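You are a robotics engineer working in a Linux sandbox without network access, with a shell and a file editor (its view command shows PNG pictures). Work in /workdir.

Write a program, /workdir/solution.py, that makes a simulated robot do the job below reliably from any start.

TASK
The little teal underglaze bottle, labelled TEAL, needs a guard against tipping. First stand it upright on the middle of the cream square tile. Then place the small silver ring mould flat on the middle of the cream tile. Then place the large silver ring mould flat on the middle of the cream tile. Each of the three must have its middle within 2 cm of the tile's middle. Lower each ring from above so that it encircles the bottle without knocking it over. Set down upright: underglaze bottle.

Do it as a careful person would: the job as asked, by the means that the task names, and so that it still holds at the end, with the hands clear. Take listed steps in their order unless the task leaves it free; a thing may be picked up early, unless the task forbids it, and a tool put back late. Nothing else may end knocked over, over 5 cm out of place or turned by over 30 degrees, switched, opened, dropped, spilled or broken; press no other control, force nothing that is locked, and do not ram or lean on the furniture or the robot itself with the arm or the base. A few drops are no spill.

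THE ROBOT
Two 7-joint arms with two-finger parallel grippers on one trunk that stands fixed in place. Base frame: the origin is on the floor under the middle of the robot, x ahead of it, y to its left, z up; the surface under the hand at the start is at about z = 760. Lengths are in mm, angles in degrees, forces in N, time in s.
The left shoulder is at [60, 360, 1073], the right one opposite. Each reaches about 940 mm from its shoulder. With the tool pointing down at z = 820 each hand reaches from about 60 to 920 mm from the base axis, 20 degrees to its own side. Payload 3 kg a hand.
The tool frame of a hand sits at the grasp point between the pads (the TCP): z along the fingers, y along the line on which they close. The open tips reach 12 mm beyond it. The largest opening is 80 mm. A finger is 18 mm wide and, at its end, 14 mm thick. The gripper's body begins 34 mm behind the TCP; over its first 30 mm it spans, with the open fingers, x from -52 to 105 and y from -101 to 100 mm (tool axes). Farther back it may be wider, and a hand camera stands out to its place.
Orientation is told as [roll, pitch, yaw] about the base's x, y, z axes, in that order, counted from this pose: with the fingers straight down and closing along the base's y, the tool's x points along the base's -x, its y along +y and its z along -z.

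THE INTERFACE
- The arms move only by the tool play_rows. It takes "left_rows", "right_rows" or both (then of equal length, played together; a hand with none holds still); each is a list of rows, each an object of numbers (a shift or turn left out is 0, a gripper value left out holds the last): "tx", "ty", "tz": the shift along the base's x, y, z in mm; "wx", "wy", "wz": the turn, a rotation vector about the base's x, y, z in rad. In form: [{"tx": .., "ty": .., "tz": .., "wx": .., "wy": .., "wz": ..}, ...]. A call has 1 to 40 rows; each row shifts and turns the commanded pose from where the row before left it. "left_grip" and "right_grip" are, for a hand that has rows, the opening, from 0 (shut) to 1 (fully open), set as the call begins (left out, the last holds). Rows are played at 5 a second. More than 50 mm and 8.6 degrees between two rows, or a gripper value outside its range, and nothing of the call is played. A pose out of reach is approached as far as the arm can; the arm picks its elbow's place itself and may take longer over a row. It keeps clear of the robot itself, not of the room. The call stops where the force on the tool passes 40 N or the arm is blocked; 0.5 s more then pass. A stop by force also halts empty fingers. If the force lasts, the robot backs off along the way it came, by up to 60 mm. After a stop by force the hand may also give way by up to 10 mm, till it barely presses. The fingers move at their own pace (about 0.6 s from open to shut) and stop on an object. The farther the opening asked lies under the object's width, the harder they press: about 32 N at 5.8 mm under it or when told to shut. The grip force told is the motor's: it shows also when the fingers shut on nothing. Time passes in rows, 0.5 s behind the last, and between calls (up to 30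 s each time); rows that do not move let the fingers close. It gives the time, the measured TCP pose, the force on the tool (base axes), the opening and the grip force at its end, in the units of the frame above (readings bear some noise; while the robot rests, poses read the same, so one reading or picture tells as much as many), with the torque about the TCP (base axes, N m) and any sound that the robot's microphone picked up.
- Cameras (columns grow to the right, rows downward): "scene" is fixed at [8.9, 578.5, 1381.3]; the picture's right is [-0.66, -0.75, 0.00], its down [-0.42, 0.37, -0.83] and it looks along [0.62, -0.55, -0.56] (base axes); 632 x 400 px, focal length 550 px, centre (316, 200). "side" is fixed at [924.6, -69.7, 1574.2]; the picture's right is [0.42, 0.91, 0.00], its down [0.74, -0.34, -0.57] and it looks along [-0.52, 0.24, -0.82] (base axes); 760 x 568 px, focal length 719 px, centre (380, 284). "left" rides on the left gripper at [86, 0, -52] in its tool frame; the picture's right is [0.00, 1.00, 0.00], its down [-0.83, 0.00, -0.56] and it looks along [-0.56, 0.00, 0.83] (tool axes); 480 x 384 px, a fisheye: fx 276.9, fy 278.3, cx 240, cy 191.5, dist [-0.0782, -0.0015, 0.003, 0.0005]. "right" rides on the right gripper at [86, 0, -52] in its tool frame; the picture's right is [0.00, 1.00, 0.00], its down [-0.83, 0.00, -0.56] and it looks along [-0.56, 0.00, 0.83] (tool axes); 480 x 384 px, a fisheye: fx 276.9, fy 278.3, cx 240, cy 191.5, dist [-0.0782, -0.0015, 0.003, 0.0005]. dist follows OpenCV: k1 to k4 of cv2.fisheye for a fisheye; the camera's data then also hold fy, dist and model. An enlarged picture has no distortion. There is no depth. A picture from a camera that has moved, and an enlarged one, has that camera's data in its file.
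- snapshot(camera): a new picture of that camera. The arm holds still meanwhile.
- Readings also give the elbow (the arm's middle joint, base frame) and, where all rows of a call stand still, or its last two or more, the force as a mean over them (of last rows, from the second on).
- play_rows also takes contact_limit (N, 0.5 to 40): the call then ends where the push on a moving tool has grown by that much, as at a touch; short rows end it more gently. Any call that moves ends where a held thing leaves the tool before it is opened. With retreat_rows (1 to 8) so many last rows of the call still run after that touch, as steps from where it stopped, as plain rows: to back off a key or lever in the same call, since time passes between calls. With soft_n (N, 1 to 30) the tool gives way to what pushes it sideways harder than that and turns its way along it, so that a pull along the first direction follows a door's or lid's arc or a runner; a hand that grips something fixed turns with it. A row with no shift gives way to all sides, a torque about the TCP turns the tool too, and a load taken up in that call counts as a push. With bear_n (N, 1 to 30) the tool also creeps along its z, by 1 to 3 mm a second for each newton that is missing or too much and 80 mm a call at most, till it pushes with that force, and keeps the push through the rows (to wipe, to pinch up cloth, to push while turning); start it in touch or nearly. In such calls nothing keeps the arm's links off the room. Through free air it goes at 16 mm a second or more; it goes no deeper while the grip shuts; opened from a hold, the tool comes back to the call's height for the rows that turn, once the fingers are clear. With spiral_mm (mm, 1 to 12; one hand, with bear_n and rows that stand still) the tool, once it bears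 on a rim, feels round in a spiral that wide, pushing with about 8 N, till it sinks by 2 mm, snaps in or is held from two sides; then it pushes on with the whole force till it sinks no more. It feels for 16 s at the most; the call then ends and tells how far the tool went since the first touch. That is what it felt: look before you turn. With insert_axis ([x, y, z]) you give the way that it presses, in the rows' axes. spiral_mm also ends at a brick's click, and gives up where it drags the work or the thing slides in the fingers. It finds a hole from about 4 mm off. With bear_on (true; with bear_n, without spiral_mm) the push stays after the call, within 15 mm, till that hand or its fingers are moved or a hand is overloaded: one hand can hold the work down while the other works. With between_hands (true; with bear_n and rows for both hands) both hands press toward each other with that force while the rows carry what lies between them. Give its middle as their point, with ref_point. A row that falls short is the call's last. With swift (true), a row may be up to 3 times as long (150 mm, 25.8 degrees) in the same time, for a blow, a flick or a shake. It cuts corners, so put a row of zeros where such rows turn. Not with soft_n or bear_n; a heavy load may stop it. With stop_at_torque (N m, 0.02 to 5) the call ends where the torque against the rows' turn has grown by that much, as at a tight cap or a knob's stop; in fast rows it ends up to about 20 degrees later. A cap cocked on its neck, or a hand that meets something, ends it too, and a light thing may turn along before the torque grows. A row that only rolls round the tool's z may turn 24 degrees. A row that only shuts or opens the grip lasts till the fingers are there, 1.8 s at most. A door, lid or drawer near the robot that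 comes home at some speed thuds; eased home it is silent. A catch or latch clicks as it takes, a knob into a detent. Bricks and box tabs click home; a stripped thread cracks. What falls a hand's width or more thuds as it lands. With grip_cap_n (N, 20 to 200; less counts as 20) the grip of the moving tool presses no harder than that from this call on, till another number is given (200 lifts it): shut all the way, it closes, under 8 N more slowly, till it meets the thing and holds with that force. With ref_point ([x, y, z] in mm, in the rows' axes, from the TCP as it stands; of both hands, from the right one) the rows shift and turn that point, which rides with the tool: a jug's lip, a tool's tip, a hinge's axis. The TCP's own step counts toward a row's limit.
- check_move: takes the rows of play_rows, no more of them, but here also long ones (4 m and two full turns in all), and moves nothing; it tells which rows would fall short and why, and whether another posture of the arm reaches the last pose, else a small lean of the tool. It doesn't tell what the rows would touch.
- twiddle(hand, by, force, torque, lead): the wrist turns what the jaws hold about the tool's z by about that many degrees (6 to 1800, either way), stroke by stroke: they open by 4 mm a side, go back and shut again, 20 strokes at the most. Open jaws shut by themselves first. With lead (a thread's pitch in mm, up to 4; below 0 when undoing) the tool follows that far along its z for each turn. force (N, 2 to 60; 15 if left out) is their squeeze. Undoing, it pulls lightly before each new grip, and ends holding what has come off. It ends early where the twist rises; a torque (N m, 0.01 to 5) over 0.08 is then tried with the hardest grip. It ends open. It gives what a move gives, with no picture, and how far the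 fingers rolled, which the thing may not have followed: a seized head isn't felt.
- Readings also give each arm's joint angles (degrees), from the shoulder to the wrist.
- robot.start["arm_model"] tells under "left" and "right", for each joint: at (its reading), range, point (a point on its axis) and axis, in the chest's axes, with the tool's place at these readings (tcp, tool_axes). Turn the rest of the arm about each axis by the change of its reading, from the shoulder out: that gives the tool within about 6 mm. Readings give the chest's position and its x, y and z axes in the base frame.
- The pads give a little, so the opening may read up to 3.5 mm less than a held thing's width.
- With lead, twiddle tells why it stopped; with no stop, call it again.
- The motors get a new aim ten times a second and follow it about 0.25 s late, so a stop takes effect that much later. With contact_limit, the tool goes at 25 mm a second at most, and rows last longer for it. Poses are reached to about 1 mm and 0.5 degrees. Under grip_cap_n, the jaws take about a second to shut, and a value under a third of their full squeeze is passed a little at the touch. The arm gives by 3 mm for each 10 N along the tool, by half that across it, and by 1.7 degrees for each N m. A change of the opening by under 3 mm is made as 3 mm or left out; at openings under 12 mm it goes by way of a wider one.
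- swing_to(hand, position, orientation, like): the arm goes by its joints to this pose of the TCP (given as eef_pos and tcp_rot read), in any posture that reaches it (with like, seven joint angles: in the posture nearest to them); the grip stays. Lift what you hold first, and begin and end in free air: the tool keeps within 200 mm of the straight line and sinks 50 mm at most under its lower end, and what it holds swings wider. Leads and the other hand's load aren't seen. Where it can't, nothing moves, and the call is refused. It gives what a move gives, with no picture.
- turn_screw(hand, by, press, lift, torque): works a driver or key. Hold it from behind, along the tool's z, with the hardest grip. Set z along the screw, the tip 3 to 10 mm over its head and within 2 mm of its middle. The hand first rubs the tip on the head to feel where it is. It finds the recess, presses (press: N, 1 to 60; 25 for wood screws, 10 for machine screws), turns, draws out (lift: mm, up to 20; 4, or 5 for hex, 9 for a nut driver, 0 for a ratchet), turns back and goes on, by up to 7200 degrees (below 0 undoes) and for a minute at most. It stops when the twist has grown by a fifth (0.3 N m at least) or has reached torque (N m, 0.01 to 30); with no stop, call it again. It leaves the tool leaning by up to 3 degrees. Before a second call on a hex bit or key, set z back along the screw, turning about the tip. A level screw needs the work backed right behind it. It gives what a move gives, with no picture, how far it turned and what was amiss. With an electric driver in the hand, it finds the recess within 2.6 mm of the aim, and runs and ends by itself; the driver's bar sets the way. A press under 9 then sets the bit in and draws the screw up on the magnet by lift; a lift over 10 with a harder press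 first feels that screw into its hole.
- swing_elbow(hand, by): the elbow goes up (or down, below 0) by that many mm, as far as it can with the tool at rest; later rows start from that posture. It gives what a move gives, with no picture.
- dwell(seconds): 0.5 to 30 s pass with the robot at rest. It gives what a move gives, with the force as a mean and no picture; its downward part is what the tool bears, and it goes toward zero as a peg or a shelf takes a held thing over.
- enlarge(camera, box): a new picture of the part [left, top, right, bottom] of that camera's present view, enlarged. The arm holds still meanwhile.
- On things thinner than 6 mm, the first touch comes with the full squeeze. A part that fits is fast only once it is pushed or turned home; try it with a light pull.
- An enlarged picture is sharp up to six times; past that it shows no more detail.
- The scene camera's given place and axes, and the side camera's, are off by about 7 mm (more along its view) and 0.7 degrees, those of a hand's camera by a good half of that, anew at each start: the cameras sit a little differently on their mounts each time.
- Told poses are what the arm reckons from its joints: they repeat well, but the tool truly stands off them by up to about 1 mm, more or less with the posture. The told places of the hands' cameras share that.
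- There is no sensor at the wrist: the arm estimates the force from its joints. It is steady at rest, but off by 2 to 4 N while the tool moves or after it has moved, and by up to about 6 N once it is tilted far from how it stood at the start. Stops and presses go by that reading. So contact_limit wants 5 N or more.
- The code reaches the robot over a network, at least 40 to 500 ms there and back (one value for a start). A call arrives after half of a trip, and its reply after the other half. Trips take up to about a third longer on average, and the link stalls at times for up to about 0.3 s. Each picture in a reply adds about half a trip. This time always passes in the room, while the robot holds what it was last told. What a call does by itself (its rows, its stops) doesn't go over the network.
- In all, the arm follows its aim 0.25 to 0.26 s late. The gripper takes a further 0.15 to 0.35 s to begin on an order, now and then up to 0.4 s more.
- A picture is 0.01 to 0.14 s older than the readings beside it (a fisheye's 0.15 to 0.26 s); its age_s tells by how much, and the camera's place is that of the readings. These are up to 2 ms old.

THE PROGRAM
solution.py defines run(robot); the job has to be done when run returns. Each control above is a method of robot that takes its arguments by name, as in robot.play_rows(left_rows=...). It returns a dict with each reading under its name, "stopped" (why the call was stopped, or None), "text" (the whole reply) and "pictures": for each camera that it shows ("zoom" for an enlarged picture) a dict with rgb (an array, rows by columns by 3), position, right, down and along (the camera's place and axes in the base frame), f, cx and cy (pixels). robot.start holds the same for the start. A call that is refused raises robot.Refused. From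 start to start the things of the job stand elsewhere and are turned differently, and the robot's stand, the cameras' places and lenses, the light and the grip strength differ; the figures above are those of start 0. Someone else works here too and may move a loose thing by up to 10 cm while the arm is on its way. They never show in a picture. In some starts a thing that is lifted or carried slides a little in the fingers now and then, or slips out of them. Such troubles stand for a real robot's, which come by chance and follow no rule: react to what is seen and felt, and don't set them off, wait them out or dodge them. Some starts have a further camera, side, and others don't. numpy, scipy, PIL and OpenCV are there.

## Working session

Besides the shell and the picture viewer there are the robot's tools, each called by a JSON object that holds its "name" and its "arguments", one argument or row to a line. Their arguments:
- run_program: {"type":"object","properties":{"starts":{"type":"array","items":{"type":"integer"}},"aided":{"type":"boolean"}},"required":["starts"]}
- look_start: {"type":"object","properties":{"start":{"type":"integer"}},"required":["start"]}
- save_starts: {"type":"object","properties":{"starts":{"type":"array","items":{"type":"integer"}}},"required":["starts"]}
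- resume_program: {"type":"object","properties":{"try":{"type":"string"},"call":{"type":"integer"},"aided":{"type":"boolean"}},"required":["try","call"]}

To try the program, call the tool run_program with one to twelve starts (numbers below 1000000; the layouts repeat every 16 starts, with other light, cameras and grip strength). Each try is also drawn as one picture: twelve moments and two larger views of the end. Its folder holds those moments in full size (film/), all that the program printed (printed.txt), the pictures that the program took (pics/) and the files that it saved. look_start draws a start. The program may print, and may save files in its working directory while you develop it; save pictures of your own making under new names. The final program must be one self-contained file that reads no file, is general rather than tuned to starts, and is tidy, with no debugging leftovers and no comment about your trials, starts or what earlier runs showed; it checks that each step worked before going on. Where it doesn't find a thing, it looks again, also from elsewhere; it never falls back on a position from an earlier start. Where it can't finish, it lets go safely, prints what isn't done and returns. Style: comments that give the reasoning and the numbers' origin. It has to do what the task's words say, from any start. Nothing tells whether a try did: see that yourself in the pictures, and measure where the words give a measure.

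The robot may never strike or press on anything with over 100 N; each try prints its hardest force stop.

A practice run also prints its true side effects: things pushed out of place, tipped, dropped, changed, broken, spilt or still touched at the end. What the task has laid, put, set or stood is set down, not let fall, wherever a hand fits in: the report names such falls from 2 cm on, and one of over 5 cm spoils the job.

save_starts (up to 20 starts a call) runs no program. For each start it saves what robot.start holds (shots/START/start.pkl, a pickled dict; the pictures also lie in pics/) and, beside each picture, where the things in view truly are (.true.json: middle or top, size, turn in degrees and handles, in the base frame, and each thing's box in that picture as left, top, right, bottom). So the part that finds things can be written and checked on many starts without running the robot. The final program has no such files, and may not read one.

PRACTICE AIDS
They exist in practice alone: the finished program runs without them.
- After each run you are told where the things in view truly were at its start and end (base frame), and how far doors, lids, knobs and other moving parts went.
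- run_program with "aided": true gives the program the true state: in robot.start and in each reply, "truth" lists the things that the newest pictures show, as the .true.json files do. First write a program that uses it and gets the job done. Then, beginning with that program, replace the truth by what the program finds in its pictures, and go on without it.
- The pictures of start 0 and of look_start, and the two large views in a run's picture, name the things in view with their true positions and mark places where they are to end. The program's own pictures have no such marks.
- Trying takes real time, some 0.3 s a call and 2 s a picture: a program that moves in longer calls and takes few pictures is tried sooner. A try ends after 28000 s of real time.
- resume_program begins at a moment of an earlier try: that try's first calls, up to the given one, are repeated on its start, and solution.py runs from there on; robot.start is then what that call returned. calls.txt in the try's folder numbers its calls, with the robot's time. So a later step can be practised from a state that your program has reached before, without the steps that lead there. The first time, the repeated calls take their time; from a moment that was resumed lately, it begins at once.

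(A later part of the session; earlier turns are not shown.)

View /workdir/viz/a.png

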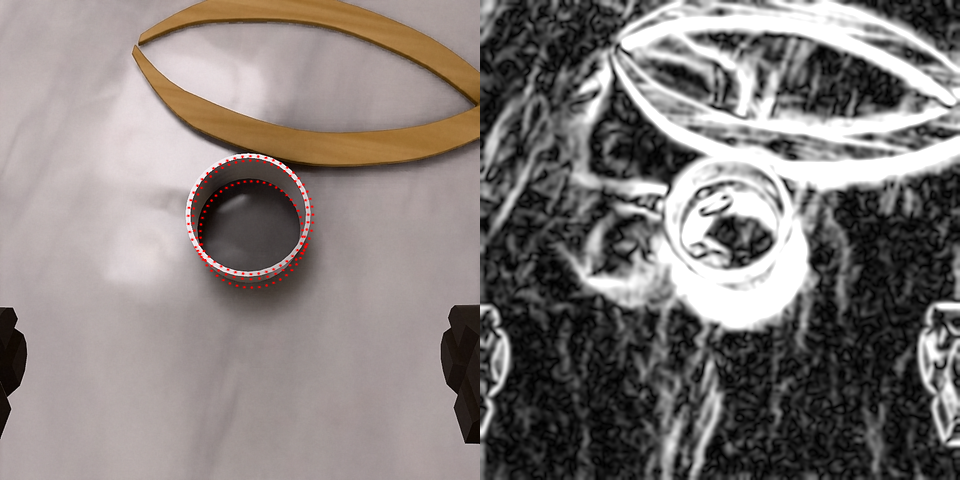

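```bash
cd /workdir && ls && cat mk.sh && cat src/00_head.py src/10_vision.py
```

```text
__pycache__
aided.py
base.py
dev.py
ev.py
exp.py
final.py
final_v1.py
hm.py
kin.py
mk.sh
padcal.py
pics
runs
short.py
shots
solution.py
src
start0
summ.py
t1.py
t10.py
t11.py
t12.py
t13.py
t14.py
t15.py
t16.py
t17.py
t2.py
t3.py
t4.py
t5.py
t6.py
t7.py
t8.py
t9.py
util.py
viz
#!/bin/sh
cd /workdir; cat src/*.py > final.py
if [ "$1" = final ]; then cp final.py solution.py; else cat final.py dev.py > solution.py; fi
python3 -m py_compile solution.py && wc -l final.py
"""Stand the teal bottle on the cream tile, then lower both ring moulds round it.

The bottle is 79 mm tall, but the palm lies only 46 mm behind the finger tips: a
hand that points down would meet the cap before a ring is down. So the hand
leans by 55 degrees with its camera uppermost. The palm then passes beside the
cap, and the camera looks straight down on whatever lies between the fingers.

The program works in rounds: look, do the first step that is still open, look
again. A thing that was moved, slid or slipped out is just another open step.

Lengths are in mm and angles in degrees, in the base frame unless said otherwise.
"""

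from contextlib import suppress
from dataclasses import dataclass, replace
from functools import cached_property

import cv2
import numpy as np
from scipy import ndimage
from scipy.spatial.transform import Rotation

# ------------------------------------------------------------------ the things

BOTTLE, SMALL, LARGE, TILE = "teal bottle", "small ring", "large ring", "tile"
TABLE_Z = 760.0
UP = np.array([0.0, 0.0, 1.0])

# Measured sizes. The tile's "radius" is half its side.
RADIUS = {BOTTLE: 17.5, SMALL: 26.0, LARGE: 36.0, TILE: 45.0}
HEIGHT = {BOTTLE: 79.0, SMALL: 32.0, LARGE: 32.0, TILE: 9.0}
RING_WALL = 2.0
CAP_RADIUS, CAP_FOOT, CAP_RIM = 15.0, 59.0, 77.5  # the rim lies under a small chamfer
BAND = (38.0, 54.0)  # heights of the plain teal band between label and shoulder
TILE_Z = TABLE_Z + HEIGHT[TILE]


def unit(v):
    return v / np.linalg.norm(v, axis=-1, keepdims=True)


def flat(angle):
    """The level unit vector, or vectors, at this bearing."""
    a = np.radians(angle)
    return np.stack([np.cos(a), np.sin(a), 0 * a], -1)


def bearing(v):
    return float(np.degrees(np.arctan2(v[1], v[0])))


def apart(a, b):
    """Level distance between two points."""
    return float(np.hypot(a[0] - b[0], a[1] - b[1]))


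@dataclass
class Thing:
    """A thing's pose: the middle of its foot, and its axes (the third points to its top).

    `edge` and `colour` tell how well the pose matched a picture, 1 at best.
    """

    kind: str
    foot: np.ndarray
    axes: np.ndarray
    edge: float = 0.0
    colour: float = 0.0

    @property
    def score(self):
        return self.edge + 0.3 * self.colour

    def own(self, points):
        """These points in the thing's own frame."""
        return (points - self.foot) @ self.axes

    def at(self, height):
        return self.foot + height * self.axes[:, 2]

    @property
    def middle(self):
        return self.at(HEIGHT[self.kind] / 2)

    @property
    def rims(self):
        """Points round its foot and round its top."""
        own = [RADIUS[self.kind] * flat(np.arange(0, 360, 15.0)) + height * UP
               for height in (0, HEIGHT[self.kind])]
        return self.foot + np.vstack(own) @ self.axes.T

    @property
    def lowest(self):
        return float(self.rims[:, 2].min())

    @property
    def tilt(self):
        return float(np.degrees(np.arccos(np.clip(self.axes[2, 2], -1, 1))))

    def moved(self, shift, turn=np.eye(3), pivot=None):
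        """The same thing turned by a rotation matrix about a pivot or its middle, and shifted."""
        pivot = self.middle if pivot is None else pivot
        return Thing(self.kind, pivot + shift + turn @ (self.foot - pivot), turn @ self.axes)


def standing(kind, place, z, yaw=0.0):
    return Thing(kind, np.array([place[0], place[1], z], float),
                 np.column_stack([flat(yaw), flat(yaw + 90), UP]))


# -------------------------------------------------------------------- pictures

# How far down a hand camera's picture its own fingers and palm begin, as down over
# along; and how far to each side the gap between the open fingers reaches.
FINGER_SLOPE, PALM_SLOPE, GAP_SLOPE = 0.28, 0.85, 0.3


def ramp(x, low, high):
    return np.clip((x - low) / (high - low), 0, 1)


def sample(image, pixels):
    """The image at these pixels (an array of rows of column, row pairs); 0 outside it."""
    return cv2.remap(image, np.ascontiguousarray(pixels, np.float32), None, cv2.INTER_LINEAR)


def edge_field(rgb, blur=1.1):
    """Edges as (cos, sin) of twice their direction, about 1 long on an edge's crest.

    Polished metal is now brighter, now darker than what lies beside it, so only
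    an edge's direction counts. Grain has no one direction and averages out.
    """
    smooth = cv2.GaussianBlur(np.log(rgb + 0.15), (0, 0), blur)
    gx, gy = (cv2.Sobel(smooth, cv2.CV_32F, *d, scale=1 / 8) for d in ((1, 0), (0, 1)))
    xx, yy, xy = (gx * gx).mean(2), (gy * gy).mean(2), (gx * gy).mean(2)
    size = np.sqrt(xx + yy) + 1e-6
    floor = 0.002 + 1.5 * min(np.median(size), 0.005)
    weight = 1 / (size * (cv2.dilate(size, np.ones((3, 3))) + floor))
    return np.dstack([(xx - yy) * weight, 2 * xy * weight]).astype(np.float32)


class View:
    """A picture with its camera. `mount` is a hand camera's measured shift and roll."""

    def __init__(self, picture, mount=None):
        self.picture = picture
        self.axes = np.array([picture[k] for k in ("right", "down", "along")], float)
        self.position = np.array(picture["position"], float)
        if mount is not None:
            shift, roll = mount
            self.position = self.position + shift @ self.axes
            self.axes = roll @ self.axes
        self.focal = np.array([picture["f"], picture.get("fy", picture["f"])])
        self.centre = np.array([picture["cx"], picture["cy"]])
        self.size = np.array(picture["rgb"].shape[1::-1])

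    def project(self, points):
        c = (points - self.position) @ self.axes.T
        if self.picture.get("model") == "fisheye":
            r = np.hypot(c[..., 0], c[..., 1]) + 1e-9
            t = np.arctan2(r, c[..., 2])
            scale = t * np.polyval([*self.picture["dist"][::-1], 1], t * t) / r
        else:
            scale = 1 / np.maximum(c[..., 2], 1.0)
        return self.centre + self.focal * c[..., :2] * scale[..., None]

    def shows(self, points, lowest=PALM_SLOPE):
        """Which points lie in the picture, and less far down it than the slope `lowest`."""
        pixels = self.project(points)
        inside = np.all((pixels > 2) & (pixels < self.size - 3), -1)
        if self.picture.get("model") == "fisheye":  # its corners are black
            inside &= np.linalg.norm(pixels - self.centre, axis=-1) < 0.55 * self.size[0]
        return inside & ((points - self.position) @ (self.axes[1] - lowest * self.axes[2]) < 0)

    def past_hand(self, points):
        """Which points show above or between the open fingers."""
        right, _, along = np.moveaxis((points - self.position) @ self.axes.T, -1, 0)
        between = (abs(right) < GAP_SLOPE * along) & self.shows(points, 0.65)
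        return between | self.shows(points, FINGER_SLOPE)

    @cached_property
    def rgb(self):
        """Colours over the white bench's, which takes out exposure and colour cast."""
        rgb = self.picture["rgb"].astype(np.float32)
        level = rgb.min(2)
        low, high = np.percentile(level, [70, 92])
        return rgb / np.maximum(np.median(rgb[(level >= low) & (level <= high)], 0), 30)

    @cached_property
    def edges(self):
        return edge_field(self.rgb)

    @cached_property
    def soft_edges(self):
        return 2 * cv2.GaussianBlur(self.edges, (0, 0), 2.5)

    @cached_property
    def tints(self):
        """For each kind of thing, how well each pixel has its colour, from 0 to 1."""
        r, g, b = cv2.split(cv2.GaussianBlur(self.rgb, (0, 0), 0.8) + 0.02)
        light = (r + g + b) / 3
        # Teal has little red, and blue close to green: that leaves out green and navy.
        teal = (ramp(1 - r / g, 0.15, 0.35) * ramp(b / g, 0.62, 0.72)
                * ramp(b / g, 1.2, 1.08) * ramp(g, 0.1, 0.2))
        # Cream has 5 to 25 % less blue than the bench; wood lacks far more.
        warm = ((r + g) / 2 - b) / light
        cream = ramp(warm, 0.025, 0.06) * ramp(warm, 0.42, 0.32) * ramp(light, 0.45, 0.6)
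        # Steel is grey, and darker than the bench.
        colour = (np.maximum(np.maximum(r, g), b) - np.minimum(np.minimum(r, g), b)) / light
        steel = ramp(light, 0.95, 0.8) * ramp(colour, 0.45, 0.25)
        return {BOTTLE: teal, TILE: cream, SMALL: steel, LARGE: steel}

    @cached_property
    def bare(self):
        """1 on the bare bench: patches that are light, grey, smooth and not tiny."""
        rgb = cv2.GaussianBlur(self.rgb, (0, 0), 1.2) + 0.02
        light = rgb.mean(2)
        slope = np.hypot(*np.gradient(np.log(light)))
        # Pale clay and paper are 4 % or more warmer than the marble.
        grey = (np.ptp(rgb, axis=2) < 0.08 * light) & (rgb[..., 0] - rgb[..., 2] < 0.025 * light)
        plain = grey & (light > 0.72) & (slope < 0.04)
        labels, _ = ndimage.label(ndimage.binary_opening(plain, np.ones((3, 3))))
        return ((labels > 0) & (np.bincount(labels.ravel())[labels] > 200)).astype(np.float32)


def level_grid(low, high, z, step):
    """Points of a level plane from corner low to corner high, indexed [x, y]."""
    x, y = np.meshgrid(np.arange(low[0], high[0], step), np.arange(low[1], high[1], step),
                       indexing="ij")
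    return np.dstack([x, y, np.full_like(x, z, dtype=float)])


# ---------------------------------------------------------- fitting the things

def circle(radius, height, count=48):
    """Points of a circle round a thing's axis, and the tangents there."""
    angles = np.arange(count) * 360 / count
    return radius * flat(angles) + height * UP, flat(angles + 90)


def sides(radius, heights, eye):
    """The two lines along which a cylinder's side ends, seen from the eye."""
    distance = np.hypot(eye[0], eye[1])
    if distance < 1.3 * radius:
        return np.empty((0, 3)), np.empty((0, 3))
    half = np.degrees(np.arccos(radius / distance))
    points = np.array([radius * flat(bearing(eye) + s * half) + h * UP
                       for s in (-1, 1) for h in heights])
    return points, np.tile(UP, (len(points), 1))


def passes(points, eye, radius, height):
    """Whether the line of sight to each point runs through this disc round the axis."""
    part = (height - points[:, 2]) / (eye[2] - points[:, 2] + 1e-9)
    crossing = points + part[:, None] * (eye - points)
    return (part > 0) & (part < 1) & (np.hypot(crossing[:, 0], crossing[:, 1]) < radius)


def facing(points, eye):
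    return np.sum(points[:, :2] * (eye - points)[:, :2], 1) > 0


def kept(edge, keep):
    return edge[0][keep], edge[1][keep]


def ring_looks(kind, eye):
    radius, height = RADIUS[kind], HEIGHT[kind]
    bore = radius - RING_WALL
    near, far = (height, 0.0) if eye[2] > height / 2 else (0.0, height)
    far_in, far_out = circle(bore, far), circle(radius, far)
    edges = [circle(radius, near), circle(bore, near),
             kept(far_in, passes(far_in[0], eye, bore, near)),
             kept(far_out, facing(far_out[0], eye)),
             sides(radius, np.linspace(4, height - 4, 4), eye)]
    inner, outer = circle(bore, height / 2)[0], circle(radius, height / 2)[0]
    wall = np.vstack([inner[passes(inner, eye, bore, near)], outer[facing(outer, eye)]])
    return edges, wall, np.empty((0, 3))


def bottle_looks(kind, eye):
    radius = RADIUS[kind]

    def in_sight(points):
        return ~passes(points, eye, CAP_RADIUS + 0.5, CAP_RIM)

    cap_foot, foot = circle(CAP_RADIUS, CAP_FOOT), circle(radius - 0.5, 1.0)
    shoulder = circle(radius, BAND[1])
    body = sides(radius, np.linspace(4, BAND[1], 10), eye)
    edges = [circle(CAP_RADIUS, CAP_RIM), kept(cap_foot, facing(cap_foot[0], eye)),
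             kept(foot, facing(foot[0], eye)), kept(body, in_sight(body[0])),
             kept(shoulder, ~facing(shoulder[0], eye) & in_sight(shoulder[0])
                  & ~passes(shoulder[0], eye, CAP_RADIUS, CAP_FOOT + 8)),
             sides(CAP_RADIUS, np.linspace(CAP_FOOT + 3, CAP_RIM - 1, 4), eye)]
    band = np.vstack([circle(radius - 0.5, h, 24)[0] for h in np.linspace(*BAND, 3)])
    cap = circle(CAP_RADIUS, CAP_FOOT + 3, 24)[0]
    beside = sides(radius + 3, np.linspace(4, BAND[1], 6), eye)[0]
    return edges, band[facing(band, eye)], np.vstack([cap[facing(cap, eye)], beside])


def tile_looks(kind, eye):
    half, top = RADIUS[kind], HEIGHT[kind] * UP
    out = np.repeat(flat(np.arange(4) * 90.0), 16, 0)
    along = np.cross(UP, out)
    rim = half * out + np.tile(np.linspace(-half + 4, half - 4, 16), 4)[:, None] * along + top
    return [(rim, along)], rim - 5 * out, rim + 8 * out


# Each gives, in the thing's own frame and as seen from the eye: its edges, points
# that have its colour, and points that must not have it.
LOOKS = {BOTTLE: bottle_looks, SMALL: ring_looks, LARGE: ring_looks, TILE: tile_looks}


class Outline:
    """How a thing should look in a view, and how well nearby poses match the view."""

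    def __init__(self, view, thing, bottle=None, lowest=PALM_SLOPE):
        self.view, self.thing = view, thing

        def placed(points):
            points = points @ thing.axes.T + thing.foot
            seen = view.shows(points, lowest)
            if bottle is not None:  # the bottle hides what lies behind it
                eye, behind = (bottle.own(p) for p in (view.position, points))
                for height in np.linspace(8, HEIGHT[BOTTLE], 8):
                    seen &= ~passes(behind, eye, RADIUS[BOTTLE], height)
            return points[seen], seen

        edges, inside, outside = LOOKS[thing.kind](thing.kind, thing.own(view.position))
        points, tangents = (np.vstack(part) for part in zip(*edges))
        self.points, seen = placed(points)
        self.inside, self.outside = placed(inside)[0], placed(outside)[0]
        self.share = seen.mean()
        ahead = self.points + tangents[seen] @ thing.axes.T
        along = unit(view.project(ahead) - view.project(self.points))
        self.direction = np.column_stack([along[:, 1] ** 2 - along[:, 0] ** 2,
                                          -2 * along[:, 0] * along[:, 1]])

    def match(self, shifts, turns, edges):
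        """For each shift and turn: the match of the edges and of the colour, 1 at best."""
        def under(image, points):
            middle = self.thing.middle
            moved = (points - middle) @ turns.transpose(0, 2, 1) + (middle + shifts)[:, None]
            return sample(image, self.view.project(moved))

        tint = self.view.tints[self.thing.kind]
        colour = np.zeros(len(shifts))
        for points, sign in ((self.inside, 1), (self.outside, -1)):
            if len(points):
                colour += sign * under(tint, points).mean(1)
        return (under(edges, self.points) * self.direction).sum(2).mean(1), colour


def fit(view, thing, shift, turn=(0, 0, 0), **hidden):
    """The pose near `thing` that matches the view best.

    `shift` and `turn` tell how far off the pose may be along and about each base axis.
    Random tries close in on the best: first on blurred edges, which draw from afar.
    """
    random = np.random.default_rng(0)
    colour_weight = {BOTTLE: 0.5, TILE: 0.3}.get(thing.kind, 0.0)
    spread = np.array([*shift, *turn], float)
    for edges, share in ((view.soft_edges, 1.0), (view.edges, 0.5), (view.edges, 0.25)):
        outline = Outline(view, thing, **hidden)
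        if outline.share < 0.2:
            return Thing(thing.kind, thing.foot, thing.axes)
        best, root = np.zeros(6), np.diag(spread * share)
        for _ in range(8):
            tries = np.vstack([best, best + random.normal(size=(200, 6)) @ root])
            turns = Rotation.from_rotvec(tries[:, 3:], degrees=True).as_matrix()
            edge, colour = outline.match(tries[:, :3], turns, edges)
            order = np.argsort(-(edge + colour_weight * colour))[:24]
            root = np.linalg.qr(np.vstack([0.55 * root, 0.17 * (tries[order] - best)]), mode="r")
            first = order[0]
            best = tries[first]
        thing = thing.moved(best[:3], turns[first])
    return Thing(thing.kind, thing.foot, thing.axes, float(edge[first]), float(colour[first]))


def fit_closely(view, thing, slack, **hidden):
    """Measure a standing thing in a close view, given its place to within `slack`."""
    # A ring's inner edge can lock onto its outer one, so begin from several sides.
    starts = [thing, *(thing.moved(slack * flat(angle)) for angle in (0, 120, 240))]
    turn = (0, 0, 4 * (thing.kind == TILE))
    return max((fit(view, start, (slack, slack, 0), turn, **hidden) for start in starts),
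               key=lambda found: found.edge)


def likelihood(view, kind, grid, step):
    """How much each point of a level grid looks like the middle of a standing thing.

    Laid onto the level of the thing's top, a rim is a true circle and the tile a
    true square. There is one layer for each tenth degree of the tile's turn.
    """
    radius, pixels = RADIUS[kind], view.project(grid)
    tint = sample(view.tints[kind], pixels)
    x, y = np.mgrid[-40:41, -40:41] * step
    if kind == BOTTLE:
        return cv2.GaussianBlur(tint, (0, 0), 10 / step)[None]
    if kind == TILE:
        layers = []
        for c, s, _ in flat(np.arange(0, 90, 10)):
            far = np.maximum(abs(c * x + s * y), abs(c * y - s * x))
            inner, outer = abs(far - radius + 6) < 5, abs(far - radius - 8) < 7
            layers.append(cv2.filter2D(tint, -1, inner / inner.sum() - outer / outer.sum()))
        return np.array(layers)
    edges = edge_field(sample(view.rgb, pixels), 0.6)
    rim = np.exp(-0.5 * ((np.hypot(x, y) - radius + RING_WALL / 2) / 1.5) ** 2)
    twice = 2 * np.arctan2(x, y)
    return sum(cv2.filter2D(edges[..., i], -1, rim * part / rim.sum())
               for i, part in enumerate((np.cos(twice), np.sin(twice))))[None]


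def support(tile, points):
    """The height of what lies under these points: the tile or the bench."""
    if tile is None:
        return np.full(points.shape[:-1], TABLE_Z)
    on_tile = np.abs((points - tile.foot) @ tile.axes[:, :2]).max(-1) < RADIUS[TILE]
    return np.where(on_tile, TILE_Z, TABLE_Z)


def guesses(views, kind, low, high, tile=None, count=4, step=2.0):
    """The likeliest poses, over all views, of a thing that stands between these corners."""
    grid = level_grid(np.subtract(low, 60), np.add(high, 60), TABLE_Z, step)
    grid[..., 2] = support(tile, grid)
    tops = grid + (np.mean(BAND) if kind == BOTTLE else HEIGHT[kind]) * UP
    total, weight = 0.0, 0.5
    for view in views:
        shown = view.shows(tops, 0.4) | view.past_hand(tops)
        # The views may disagree by 4 mm or so.
        total = total + shown * ndimage.maximum_filter(likelihood(view, kind, tops, step), (1, 4, 4))
        weight = weight + shown
    total = total * np.all((grid[..., :2] > low) & (grid[..., :2] < high), -1) / weight
    score = cv2.GaussianBlur(total.max(0), (0, 0), 1.5)
    peaks = np.argwhere((score == ndimage.maximum_filter(score, 15)) & (score > 0.05))
    return [standing(kind, grid[i, j], grid[i, j, 2], 10.0 * np.argmax(total[:, i, j]))
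            for i, j in sorted(peaks, key=lambda p: -score[tuple(p)])[:count]]


def locate(views, kind, low, high, tile=None, known=(), bottle=None):
    """Poses of a thing that several views agree on, the best first."""
    found = []
    for guess in [*known, *guesses(views, kind, low, high, tile)]:
        slack = 8 if kind == BOTTLE else 4
        fits = [fit(view, guess, (slack, slack, 0), (0, 0, 5 * (kind == TILE)), bottle=bottle)
                for view in views if view.past_hand(guess.middle)]
        fits = sorted(fits, key=lambda thing: -thing.score)[:3]
        if fits:
            found.append(Thing(kind, np.median([thing.foot for thing in fits], 0), fits[0].axes,
                               *np.mean([(thing.edge, thing.colour) for thing in fits], 0)))
    return sorted(found, key=lambda thing: -thing.score)


# The open pads show as dark blobs: how far apart their middles lie, the place between
# them in the tool's frame, and how tall they look. Fitted on rings of known place.
PAD_SPACING, PAD_MIDDLE, PAD_HEIGHT = 85.4, np.array([4.6, 0.0, -0.6]), 22.6


def camera_mount(view, light, between_pads):
    """A hand camera's shift and roll on its mount, from where it sees the pads; or None."""
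    middle = view.axes @ (between_pads - view.position)
    blobs = []
    for side in (-1, 1):
        pixel = view.project(between_pads + side * PAD_SPACING / 2 * view.axes[0])
        corner = np.maximum(pixel - 0.28 * view.focal, 0).astype(int)
        right, bottom = (pixel + 0.28 * view.focal).astype(int)
        window = light[corner[1]:bottom, corner[0]:right]
        dark, bright = np.percentile(window, [5, 65])
        mask = (window < dark + 0.4 * (bright - dark)).astype(np.uint8)
        for operation in (cv2.MORPH_CLOSE, cv2.MORPH_OPEN):
            mask = cv2.morphologyEx(mask, operation, np.ones((5, 5)))
        count, _, stats, middles = cv2.connectedComponentsWithStats(mask)
        if count < 2:
            return None
        pad = 1 + np.argmax(stats[1:, cv2.CC_STAT_AREA])
        blobs.append([*((middles[pad] + corner - view.centre) / view.focal),
                      stats[pad, cv2.CC_STAT_HEIGHT] / view.focal[1], stats[pad, cv2.CC_STAT_AREA]])
    blobs = np.array(blobs)
    across = blobs[1, :2] - blobs[0, :2]
    depth = PAD_SPACING / np.linalg.norm(across)
    if np.any(abs(blobs[:, 2] * depth - PAD_HEIGHT) > 2) or abs(blobs[0, 3] / blobs[1, 3] - 1) > 0.15:
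        return None  # something dark lay behind a pad
    roll = Rotation.from_euler("z", bearing(across), degrees=True).as_matrix()
    return middle - roll.T @ (np.array([*blobs[:, :2].mean(0), 1.0]) * depth), roll
```

```bash
cd /workdir && cat src/20_bench.py src/30_arm.py
```

```text
# ----------------------------------------------------------- room on the bench

BENCH_LOW, BENCH_HIGH = np.array([350.0, -750.0]), np.array([1050.0, 750.0])
CELL = 5.0
CELLS = level_grid(BENCH_LOW, BENCH_HIGH, TABLE_Z, CELL)


def read(chart, points):
    """What a chart of the bench's cells holds under these points."""
    index = np.rint((points[..., :2] - BENCH_LOW) / CELL).astype(int)
    index = np.clip(index, 0, np.subtract(chart.shape, 1))
    return chart[index[..., 0], index[..., 1]]


def widened(chart, margin):
    size = 2 * round(margin / CELL) + 1
    return cv2.dilate(chart, cv2.getStructuringElement(cv2.MORPH_ELLIPSE, (size, size)))


def footprint(thing, margin=0.0):
    """The cells that a thing covers."""
    if thing.kind == TILE:
        return np.abs(thing.own(CELLS)[..., :2]).max(-1) < RADIUS[TILE] + margin
    axis = [thing.at(height) for height in np.linspace(0, HEIGHT[thing.kind], 5)]
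    distances = [np.linalg.norm((CELLS - point)[..., :2], axis=-1) for point in axis]
    return np.min(distances, 0) < RADIUS[thing.kind] + margin


class Bench:
    """Where the bench is, and how high its clutter may stand, from several views.

    Space is free wherever some view sees bare bench through it. Clutter is taken
    to rise from the bench until it meets free space, so heights err on the tall side.
    """

    def __init__(self, views):
        def free(points):
            return np.any([view.past_hand(points) & (sample(view.bare, view.project(points)) > 0.5)
                           for view in views], 0)

        bare = free(CELLS)
        labels, _ = ndimage.label(bare)
        largest = np.argwhere(labels == 1 + np.argmax(np.bincount(labels.ravel(), minlength=2)[1:]))
        top = np.zeros(bare.shape, np.uint8)
        if len(largest):
            cv2.fillConvexPoly(top, cv2.convexHull(largest[:, ::-1].astype(np.int32)), 1)
        self.from_edge = CELL * ndimage.distance_transform_edt(top)
        self.clutter = np.zeros(bare.shape)
        filled = ndimage.binary_opening(~bare & (self.from_edge > 2 * CELL), np.ones((2, 2)))
        for height in range(4, 200, 4):
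            if filled.any():
                self.clutter[filled] = height
                filled[filled] = ~free(CELLS[None, filled] + height * UP)[0]

    def forget(self, thing):
        """Take a known thing, with its shadow, out of the clutter."""
        self.clutter[footprint(thing, 14)] = 0
        self.clutter *= ndimage.binary_opening(self.clutter > 0, np.ones((2, 2)))


def heights(things):
    """The chart of how high these things reach above the bench."""
    charts = [footprint(thing) * (thing.rims[:, 2].max() - TABLE_Z) for thing in things]
    return np.max([np.zeros(CELLS.shape[:2]), *charts], 0)


class Room:
    """How much room a hand has among the bench's clutter and some known things."""

    # Side margins, and what it weighs to come that near to something.
    WEIGHTS = {5: 10.0, 10: 3.0, 20: 1.0, 35: 0.4}

    def __init__(self, bench, things):
        # Part of the clutter is only shadow, while a known thing is surely there.
        layers = ((1.0, bench.clutter), (2.0, heights(things)))
        self.charts = [(margin, trust * weight, TABLE_Z + widened(chart, margin))
                       for trust, chart in layers for margin, weight in self.WEIGHTS.items()]

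    def crowding(self, points):
        """0 where the points stand clear; from about 10 on they may touch something."""
        return sum(weight * np.sqrt(np.clip(read(chart, points) + margin / 5 - points[:, 2],
                                            0, 20).sum() / 20)
                   for margin, weight, chart in self.charts)

    def lift(self, points):
        """How far the points have to rise to pass 18 mm over all that lies within 20 mm."""
        return max(float(np.max(read(chart, points) + 18 - points[:, 2]))
                   for margin, _, chart in self.charts if margin == 20)


# -------------------------------------------------------------------- the arms

WORK_LEAN, SURVEY_LEAN = 55.0, 40.0
OPEN = 80.0
LEVEL_TOOL = np.diag([-1.0, 1.0, -1.0])  # the tool's axes at roll = pitch = yaw = 0
HIGH_Z = 1080.0  # the hand then passes over a wine bottle, 300 mm tall

# Places are given for the left arm; the right one mirrors them. At REST a hand
# is out of the other arm's way.
REST, SWING_PLACE = (520, 430), (520, 260)

# The leaning hand is twisted outward (+1) or inward (-1) from the line of its arm,
# for in that line the wrist would flip. Each way is a posture of its own, named
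# here by rough joint angles.
POSTURES = {1: [20, -20, 0, 150, -60, 30, -100], -1: [20, -20, 0, 150, 90, 35, 60]}


class Setback(Exception):
    """A step did not go as planned, and has to begin anew with a look."""


def tool_axes(heading, lean):
    """The tool's axes with the fingers leaning from straight down toward the heading."""
    ahead, (c, s, _) = flat(heading), flat(lean)
    return np.column_stack([c * ahead + s * UP, flat(heading - 90), s * ahead - c * UP])


def hand_points():
    """Points on the open hand and the wrist, in the tool's frame."""
    fingers = [(x, side * (OPEN / 2 + y), z) for x in (-9, 9) for side in (-1, 1)
               for y in (0, 8, 16) for z in (12, 0, -12, -24)]
    palm = [(x, y, z) for x, z in ((20, -34), (-20, -34), (-24, -55), (-28, -78), (-32, -105))
            for y in np.linspace(-102, 102, 16)]
    boxes = [(x, y, z) for x, z in ((-52, -46), (-52, -60), (-52, -73), (-52, -86),
                                    (50, -34), (80, -34), (105, -50)) for y in (-18, 0, 18)]
    wrist = [(*(50 * flat(angle)[:2]), z) for angle in range(90, 271, 30)
             for z in range(-105, -300, -25)]
    return np.array(fingers + palm + boxes + wrist, float)


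HAND = hand_points()
# In the outward posture the forearm's end hangs beside the wrist. From the arm's
# model, at long reach: ahead of the TCP, outward of it and above it.
FOREARM = np.array([(ahead, out + offset, up) for offset in (-40, -20, 0, 20, 40)
                    for ahead, out, up in ((-170, 157, 70), (-205, 143, 20), (-240, 135, 20))])


class Arm:
    """One arm. Its pose is a place, a heading and a lean; the jaws always close level."""

    def __init__(self, robot, name):
        self.robot, self.name = robot, name
        self.side = 1 if name == "left" else -1
        self.shoulder = np.array([60.0, 360.0 * self.side])
        self.reply = robot.start
        self.posture = None
        self.load = None  # the thing in the jaws, in the tool's frame
        self.heading = 180.0 * self.side
        self.aim_here()
        self.mount = None
        self.lens = robot.start["pictures"][name]
        camera = View(self.lens)
        self.camera_place = (camera.position - self.position) @ self.axes
        self.camera_axes = camera.axes @ self.axes

    @property
    def position(self):
        return np.array(self.reply[self.name + "_eef_pos"], float)

    @property
    def axes(self):
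        turn = Rotation.from_euler("xyz", self.reply[self.name + "_tcp_rot"], degrees=True)
        return turn.as_matrix() @ LEVEL_TOOL

    @property
    def width(self):
        return self.reply[self.name + "_gripper_width"]

    @property
    def holding(self):
        """Whether the jaws stand at the load's width; the pads give by up to 3.5 mm."""
        if self.load is None:
            return False
        radius = RADIUS[self.load.kind]
        least = CAP_RADIUS if self.load.kind == BOTTLE else radius
        return 2 * least - 6 < self.width < 2 * radius + 2

    def hold(self, thing):
        """Note where this thing lies in the hand."""
        self.load = Thing(thing.kind, (thing.foot - self.position) @ self.axes,
                          self.axes.T @ thing.axes)

    def carried(self, place=None, axes=None):
        """The load in the base frame, with the tool as it stands or at another pose."""
        if place is None:
            place, axes = self.position, self.axes
        return Thing(self.load.kind, place + axes @ self.load.foot, axes @ self.load.axes)

    def body(self, place, heading, lean, posture):
        """Points on the hand, the wrist and the forearm's end at such a pose."""
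        points = HAND @ tool_axes(heading, lean).T
        if posture == 1:
            level = np.array([flat(heading), flat(heading + 90 * self.side), UP])
            points = np.vstack([points, FOREARM @ level])
        return place + points

    def heading_at(self, place, twist):
        """The heading that is twisted outward by so much from the arm's line to a place."""
        return bearing(place[:2] - self.shoulder) + self.side * twist

    def reaches(self, place, twist):
        # The arm's model gives 890 mm at a twist of 20 degrees, 850 at 60 and 770 at 90.
        return 380 < apart(place, self.shoulder) < 860 - 0.02 * (twist - 20) ** 2

    def follow(self, path, step, contact=None):
        """Go through the rows (x, y, z, heading, lean) of path, `step` mm a row at most.

        Returns False where a move with a contact limit was stopped.
        """
        path = np.vstack([[*self.aim, self.heading, self.lean], path])
        legs = np.diff(path, axis=0)
        marks = np.cumsum([0, *(np.maximum(np.linalg.norm(legs[:, :3], axis=1) / step,
                                           np.linalg.norm(legs[:, 3:], axis=1) / 6) + 1e-6)])
        if contact:
            parts = np.linspace(0, 1, int(marks[-1]) + 2)
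        else:  # ease in and out, so that nothing is jerked
            parts = (1 - np.cos(np.linspace(0, np.pi, int(marks[-1] * np.pi / 2) + 2))) / 2
        poses = np.column_stack([np.interp(parts[1:] * marks[-1], marks, c) for c in path.T])
        limit = {"contact_limit": contact} if contact else {}
        for first in range(0, len(poses), 40):
            rows = [self.row_to(pose) for pose in poses[first:first + 40]]
            self.reply = self.robot.play_rows(**{self.name + "_rows": rows}, **limit)
            stopped = self.reply["stopped"]
            if stopped or np.linalg.norm(self.position - self.aim) > 8:
                self.aim_here()
                if stopped and contact:
                    return False
                raise Setback(f"the {self.name} arm stopped: {stopped or 'out of reach'}")
        return True

    def row_to(self, pose):
        """The row that leads on to this pose. Rows count from the last aim, not the reading."""
        place, axes = pose[:3], tool_axes(*pose[3:])
        turn = Rotation.from_matrix(axes @ self.aim_axes.T).as_rotvec()
        row = dict(zip(("tx", "ty", "tz", "wx", "wy", "wz"), map(float, [*place - self.aim, *turn])))
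        self.aim, self.aim_axes, (self.heading, self.lean) = place, axes, pose[3:]
        return row

    def aim_here(self):
        """After a stop, the aim is where the tool came to rest."""
        self.aim, self.aim_axes = self.position, self.axes
        self.heading += (bearing(self.aim_axes[:, 1]) + 90 - self.heading + 180) % 360 - 180
        self.lean = bearing((-self.aim_axes[2, 2], self.aim_axes[2, 0]))

    def shift(self, by, step=15.0, contact=None):
        return self.follow([[*self.aim + by, self.heading, self.lean]], step, contact)

    def high_pose(self, place, posture=1, lean=SURVEY_LEAN):
        place = np.array([place[0], place[1] * self.side, HIGH_Z])
        return np.array([*place, self.heading_at(place, 35 * posture), lean])

    def go_high(self, place, lean=SURVEY_LEAN):
        self.follow([self.high_pose(place, self.posture, lean)], 40)

    def take_posture(self, posture):
        """Swing into the other posture, high up and near the robot."""
        if posture == self.posture:
            return
        if self.posture is None:  # as the job begins, the other hand may be near
            self.shift(max(HIGH_Z - self.aim[2], 0) * UP, 40)
            pose = self.high_pose(REST)
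        else:
            self.go_high(SWING_PLACE, WORK_LEAN)
            pose = self.high_pose(SWING_PLACE, posture, WORK_LEAN)
        turn = Rotation.from_matrix(tool_axes(*pose[3:]) @ LEVEL_TOOL)
        self.reply = self.robot.swing_to(hand=self.name, position=pose[:3].tolist(),
                                         orientation=turn.as_euler("xyz", degrees=True).tolist(),
                                         like=POSTURES[posture])
        self.row_to(pose)
        self.posture = posture
        if np.linalg.norm(self.position - self.aim) > 8:
            self.aim_here()
            self.posture = None
            raise Setback(f"the {self.name} arm stopped in its swing")

    def rest(self):
        self.take_posture(1)
        self.go_high(REST)

    def grip(self, opening):
        self.reply = self.robot.play_rows(**{self.name + "_rows": [{}],
                                             self.name + "_grip": min(opening / OPEN, 1.0)})

    def let_go(self):
        """Open in small steps: a pad that leaves fast drags a light thing along."""
        width = self.width
        for wider in (4, 8, 16):
            if 10 < width < OPEN - wider - 2:
                self.grip(width + wider)
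        self.grip(OPEN)
        self.load = None

    def look(self, point=None, radius=None):
        """A new view from the hand camera: all of it, or the ball round a point enlarged."""
        if point is None:
            return View(self.robot.snapshot(camera=self.name)["pictures"][self.name], self.mount)
        right, down, along = self.camera_axes @ self.axes.T
        camera = View(dict(self.lens, right=right, down=down, along=along,
                           position=self.position + self.axes @ self.camera_place), self.mount)
        half = camera.focal[0] * radius / np.linalg.norm(point - camera.position)
        middle = np.clip(camera.project(point), 0, camera.size)
        box = np.clip([middle - half, middle + half], 0, camera.size).ravel().tolist()
        return View(self.robot.enlarge(camera=self.name, box=box)["pictures"]["zoom"], self.mount)

    def measure_camera(self):
        """The camera sits some mm off its told place: find that from where it sees the pads.

        The pads stay put in the picture while the hand moves, so the brightest of
        a few pictures shows them against bare bench.
        """
        lights = []
        for place in ((700, 120), (730, 230), (690, 320), (750, 380), (760, 150), (600, 250)):
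            self.go_high(place, WORK_LEAN)
            view = self.look(self.position, 68)
            light = view.picture["rgb"].max(2).astype(np.float32)
            lights.append(cv2.GaussianBlur(light, (0, 0), 1))
            if len(lights) >= 3:
                self.mount = camera_mount(view, np.max(lights, 0),
                                          self.position + self.axes @ PAD_MIDDLE)
                if self.mount is not None:
                    return
```

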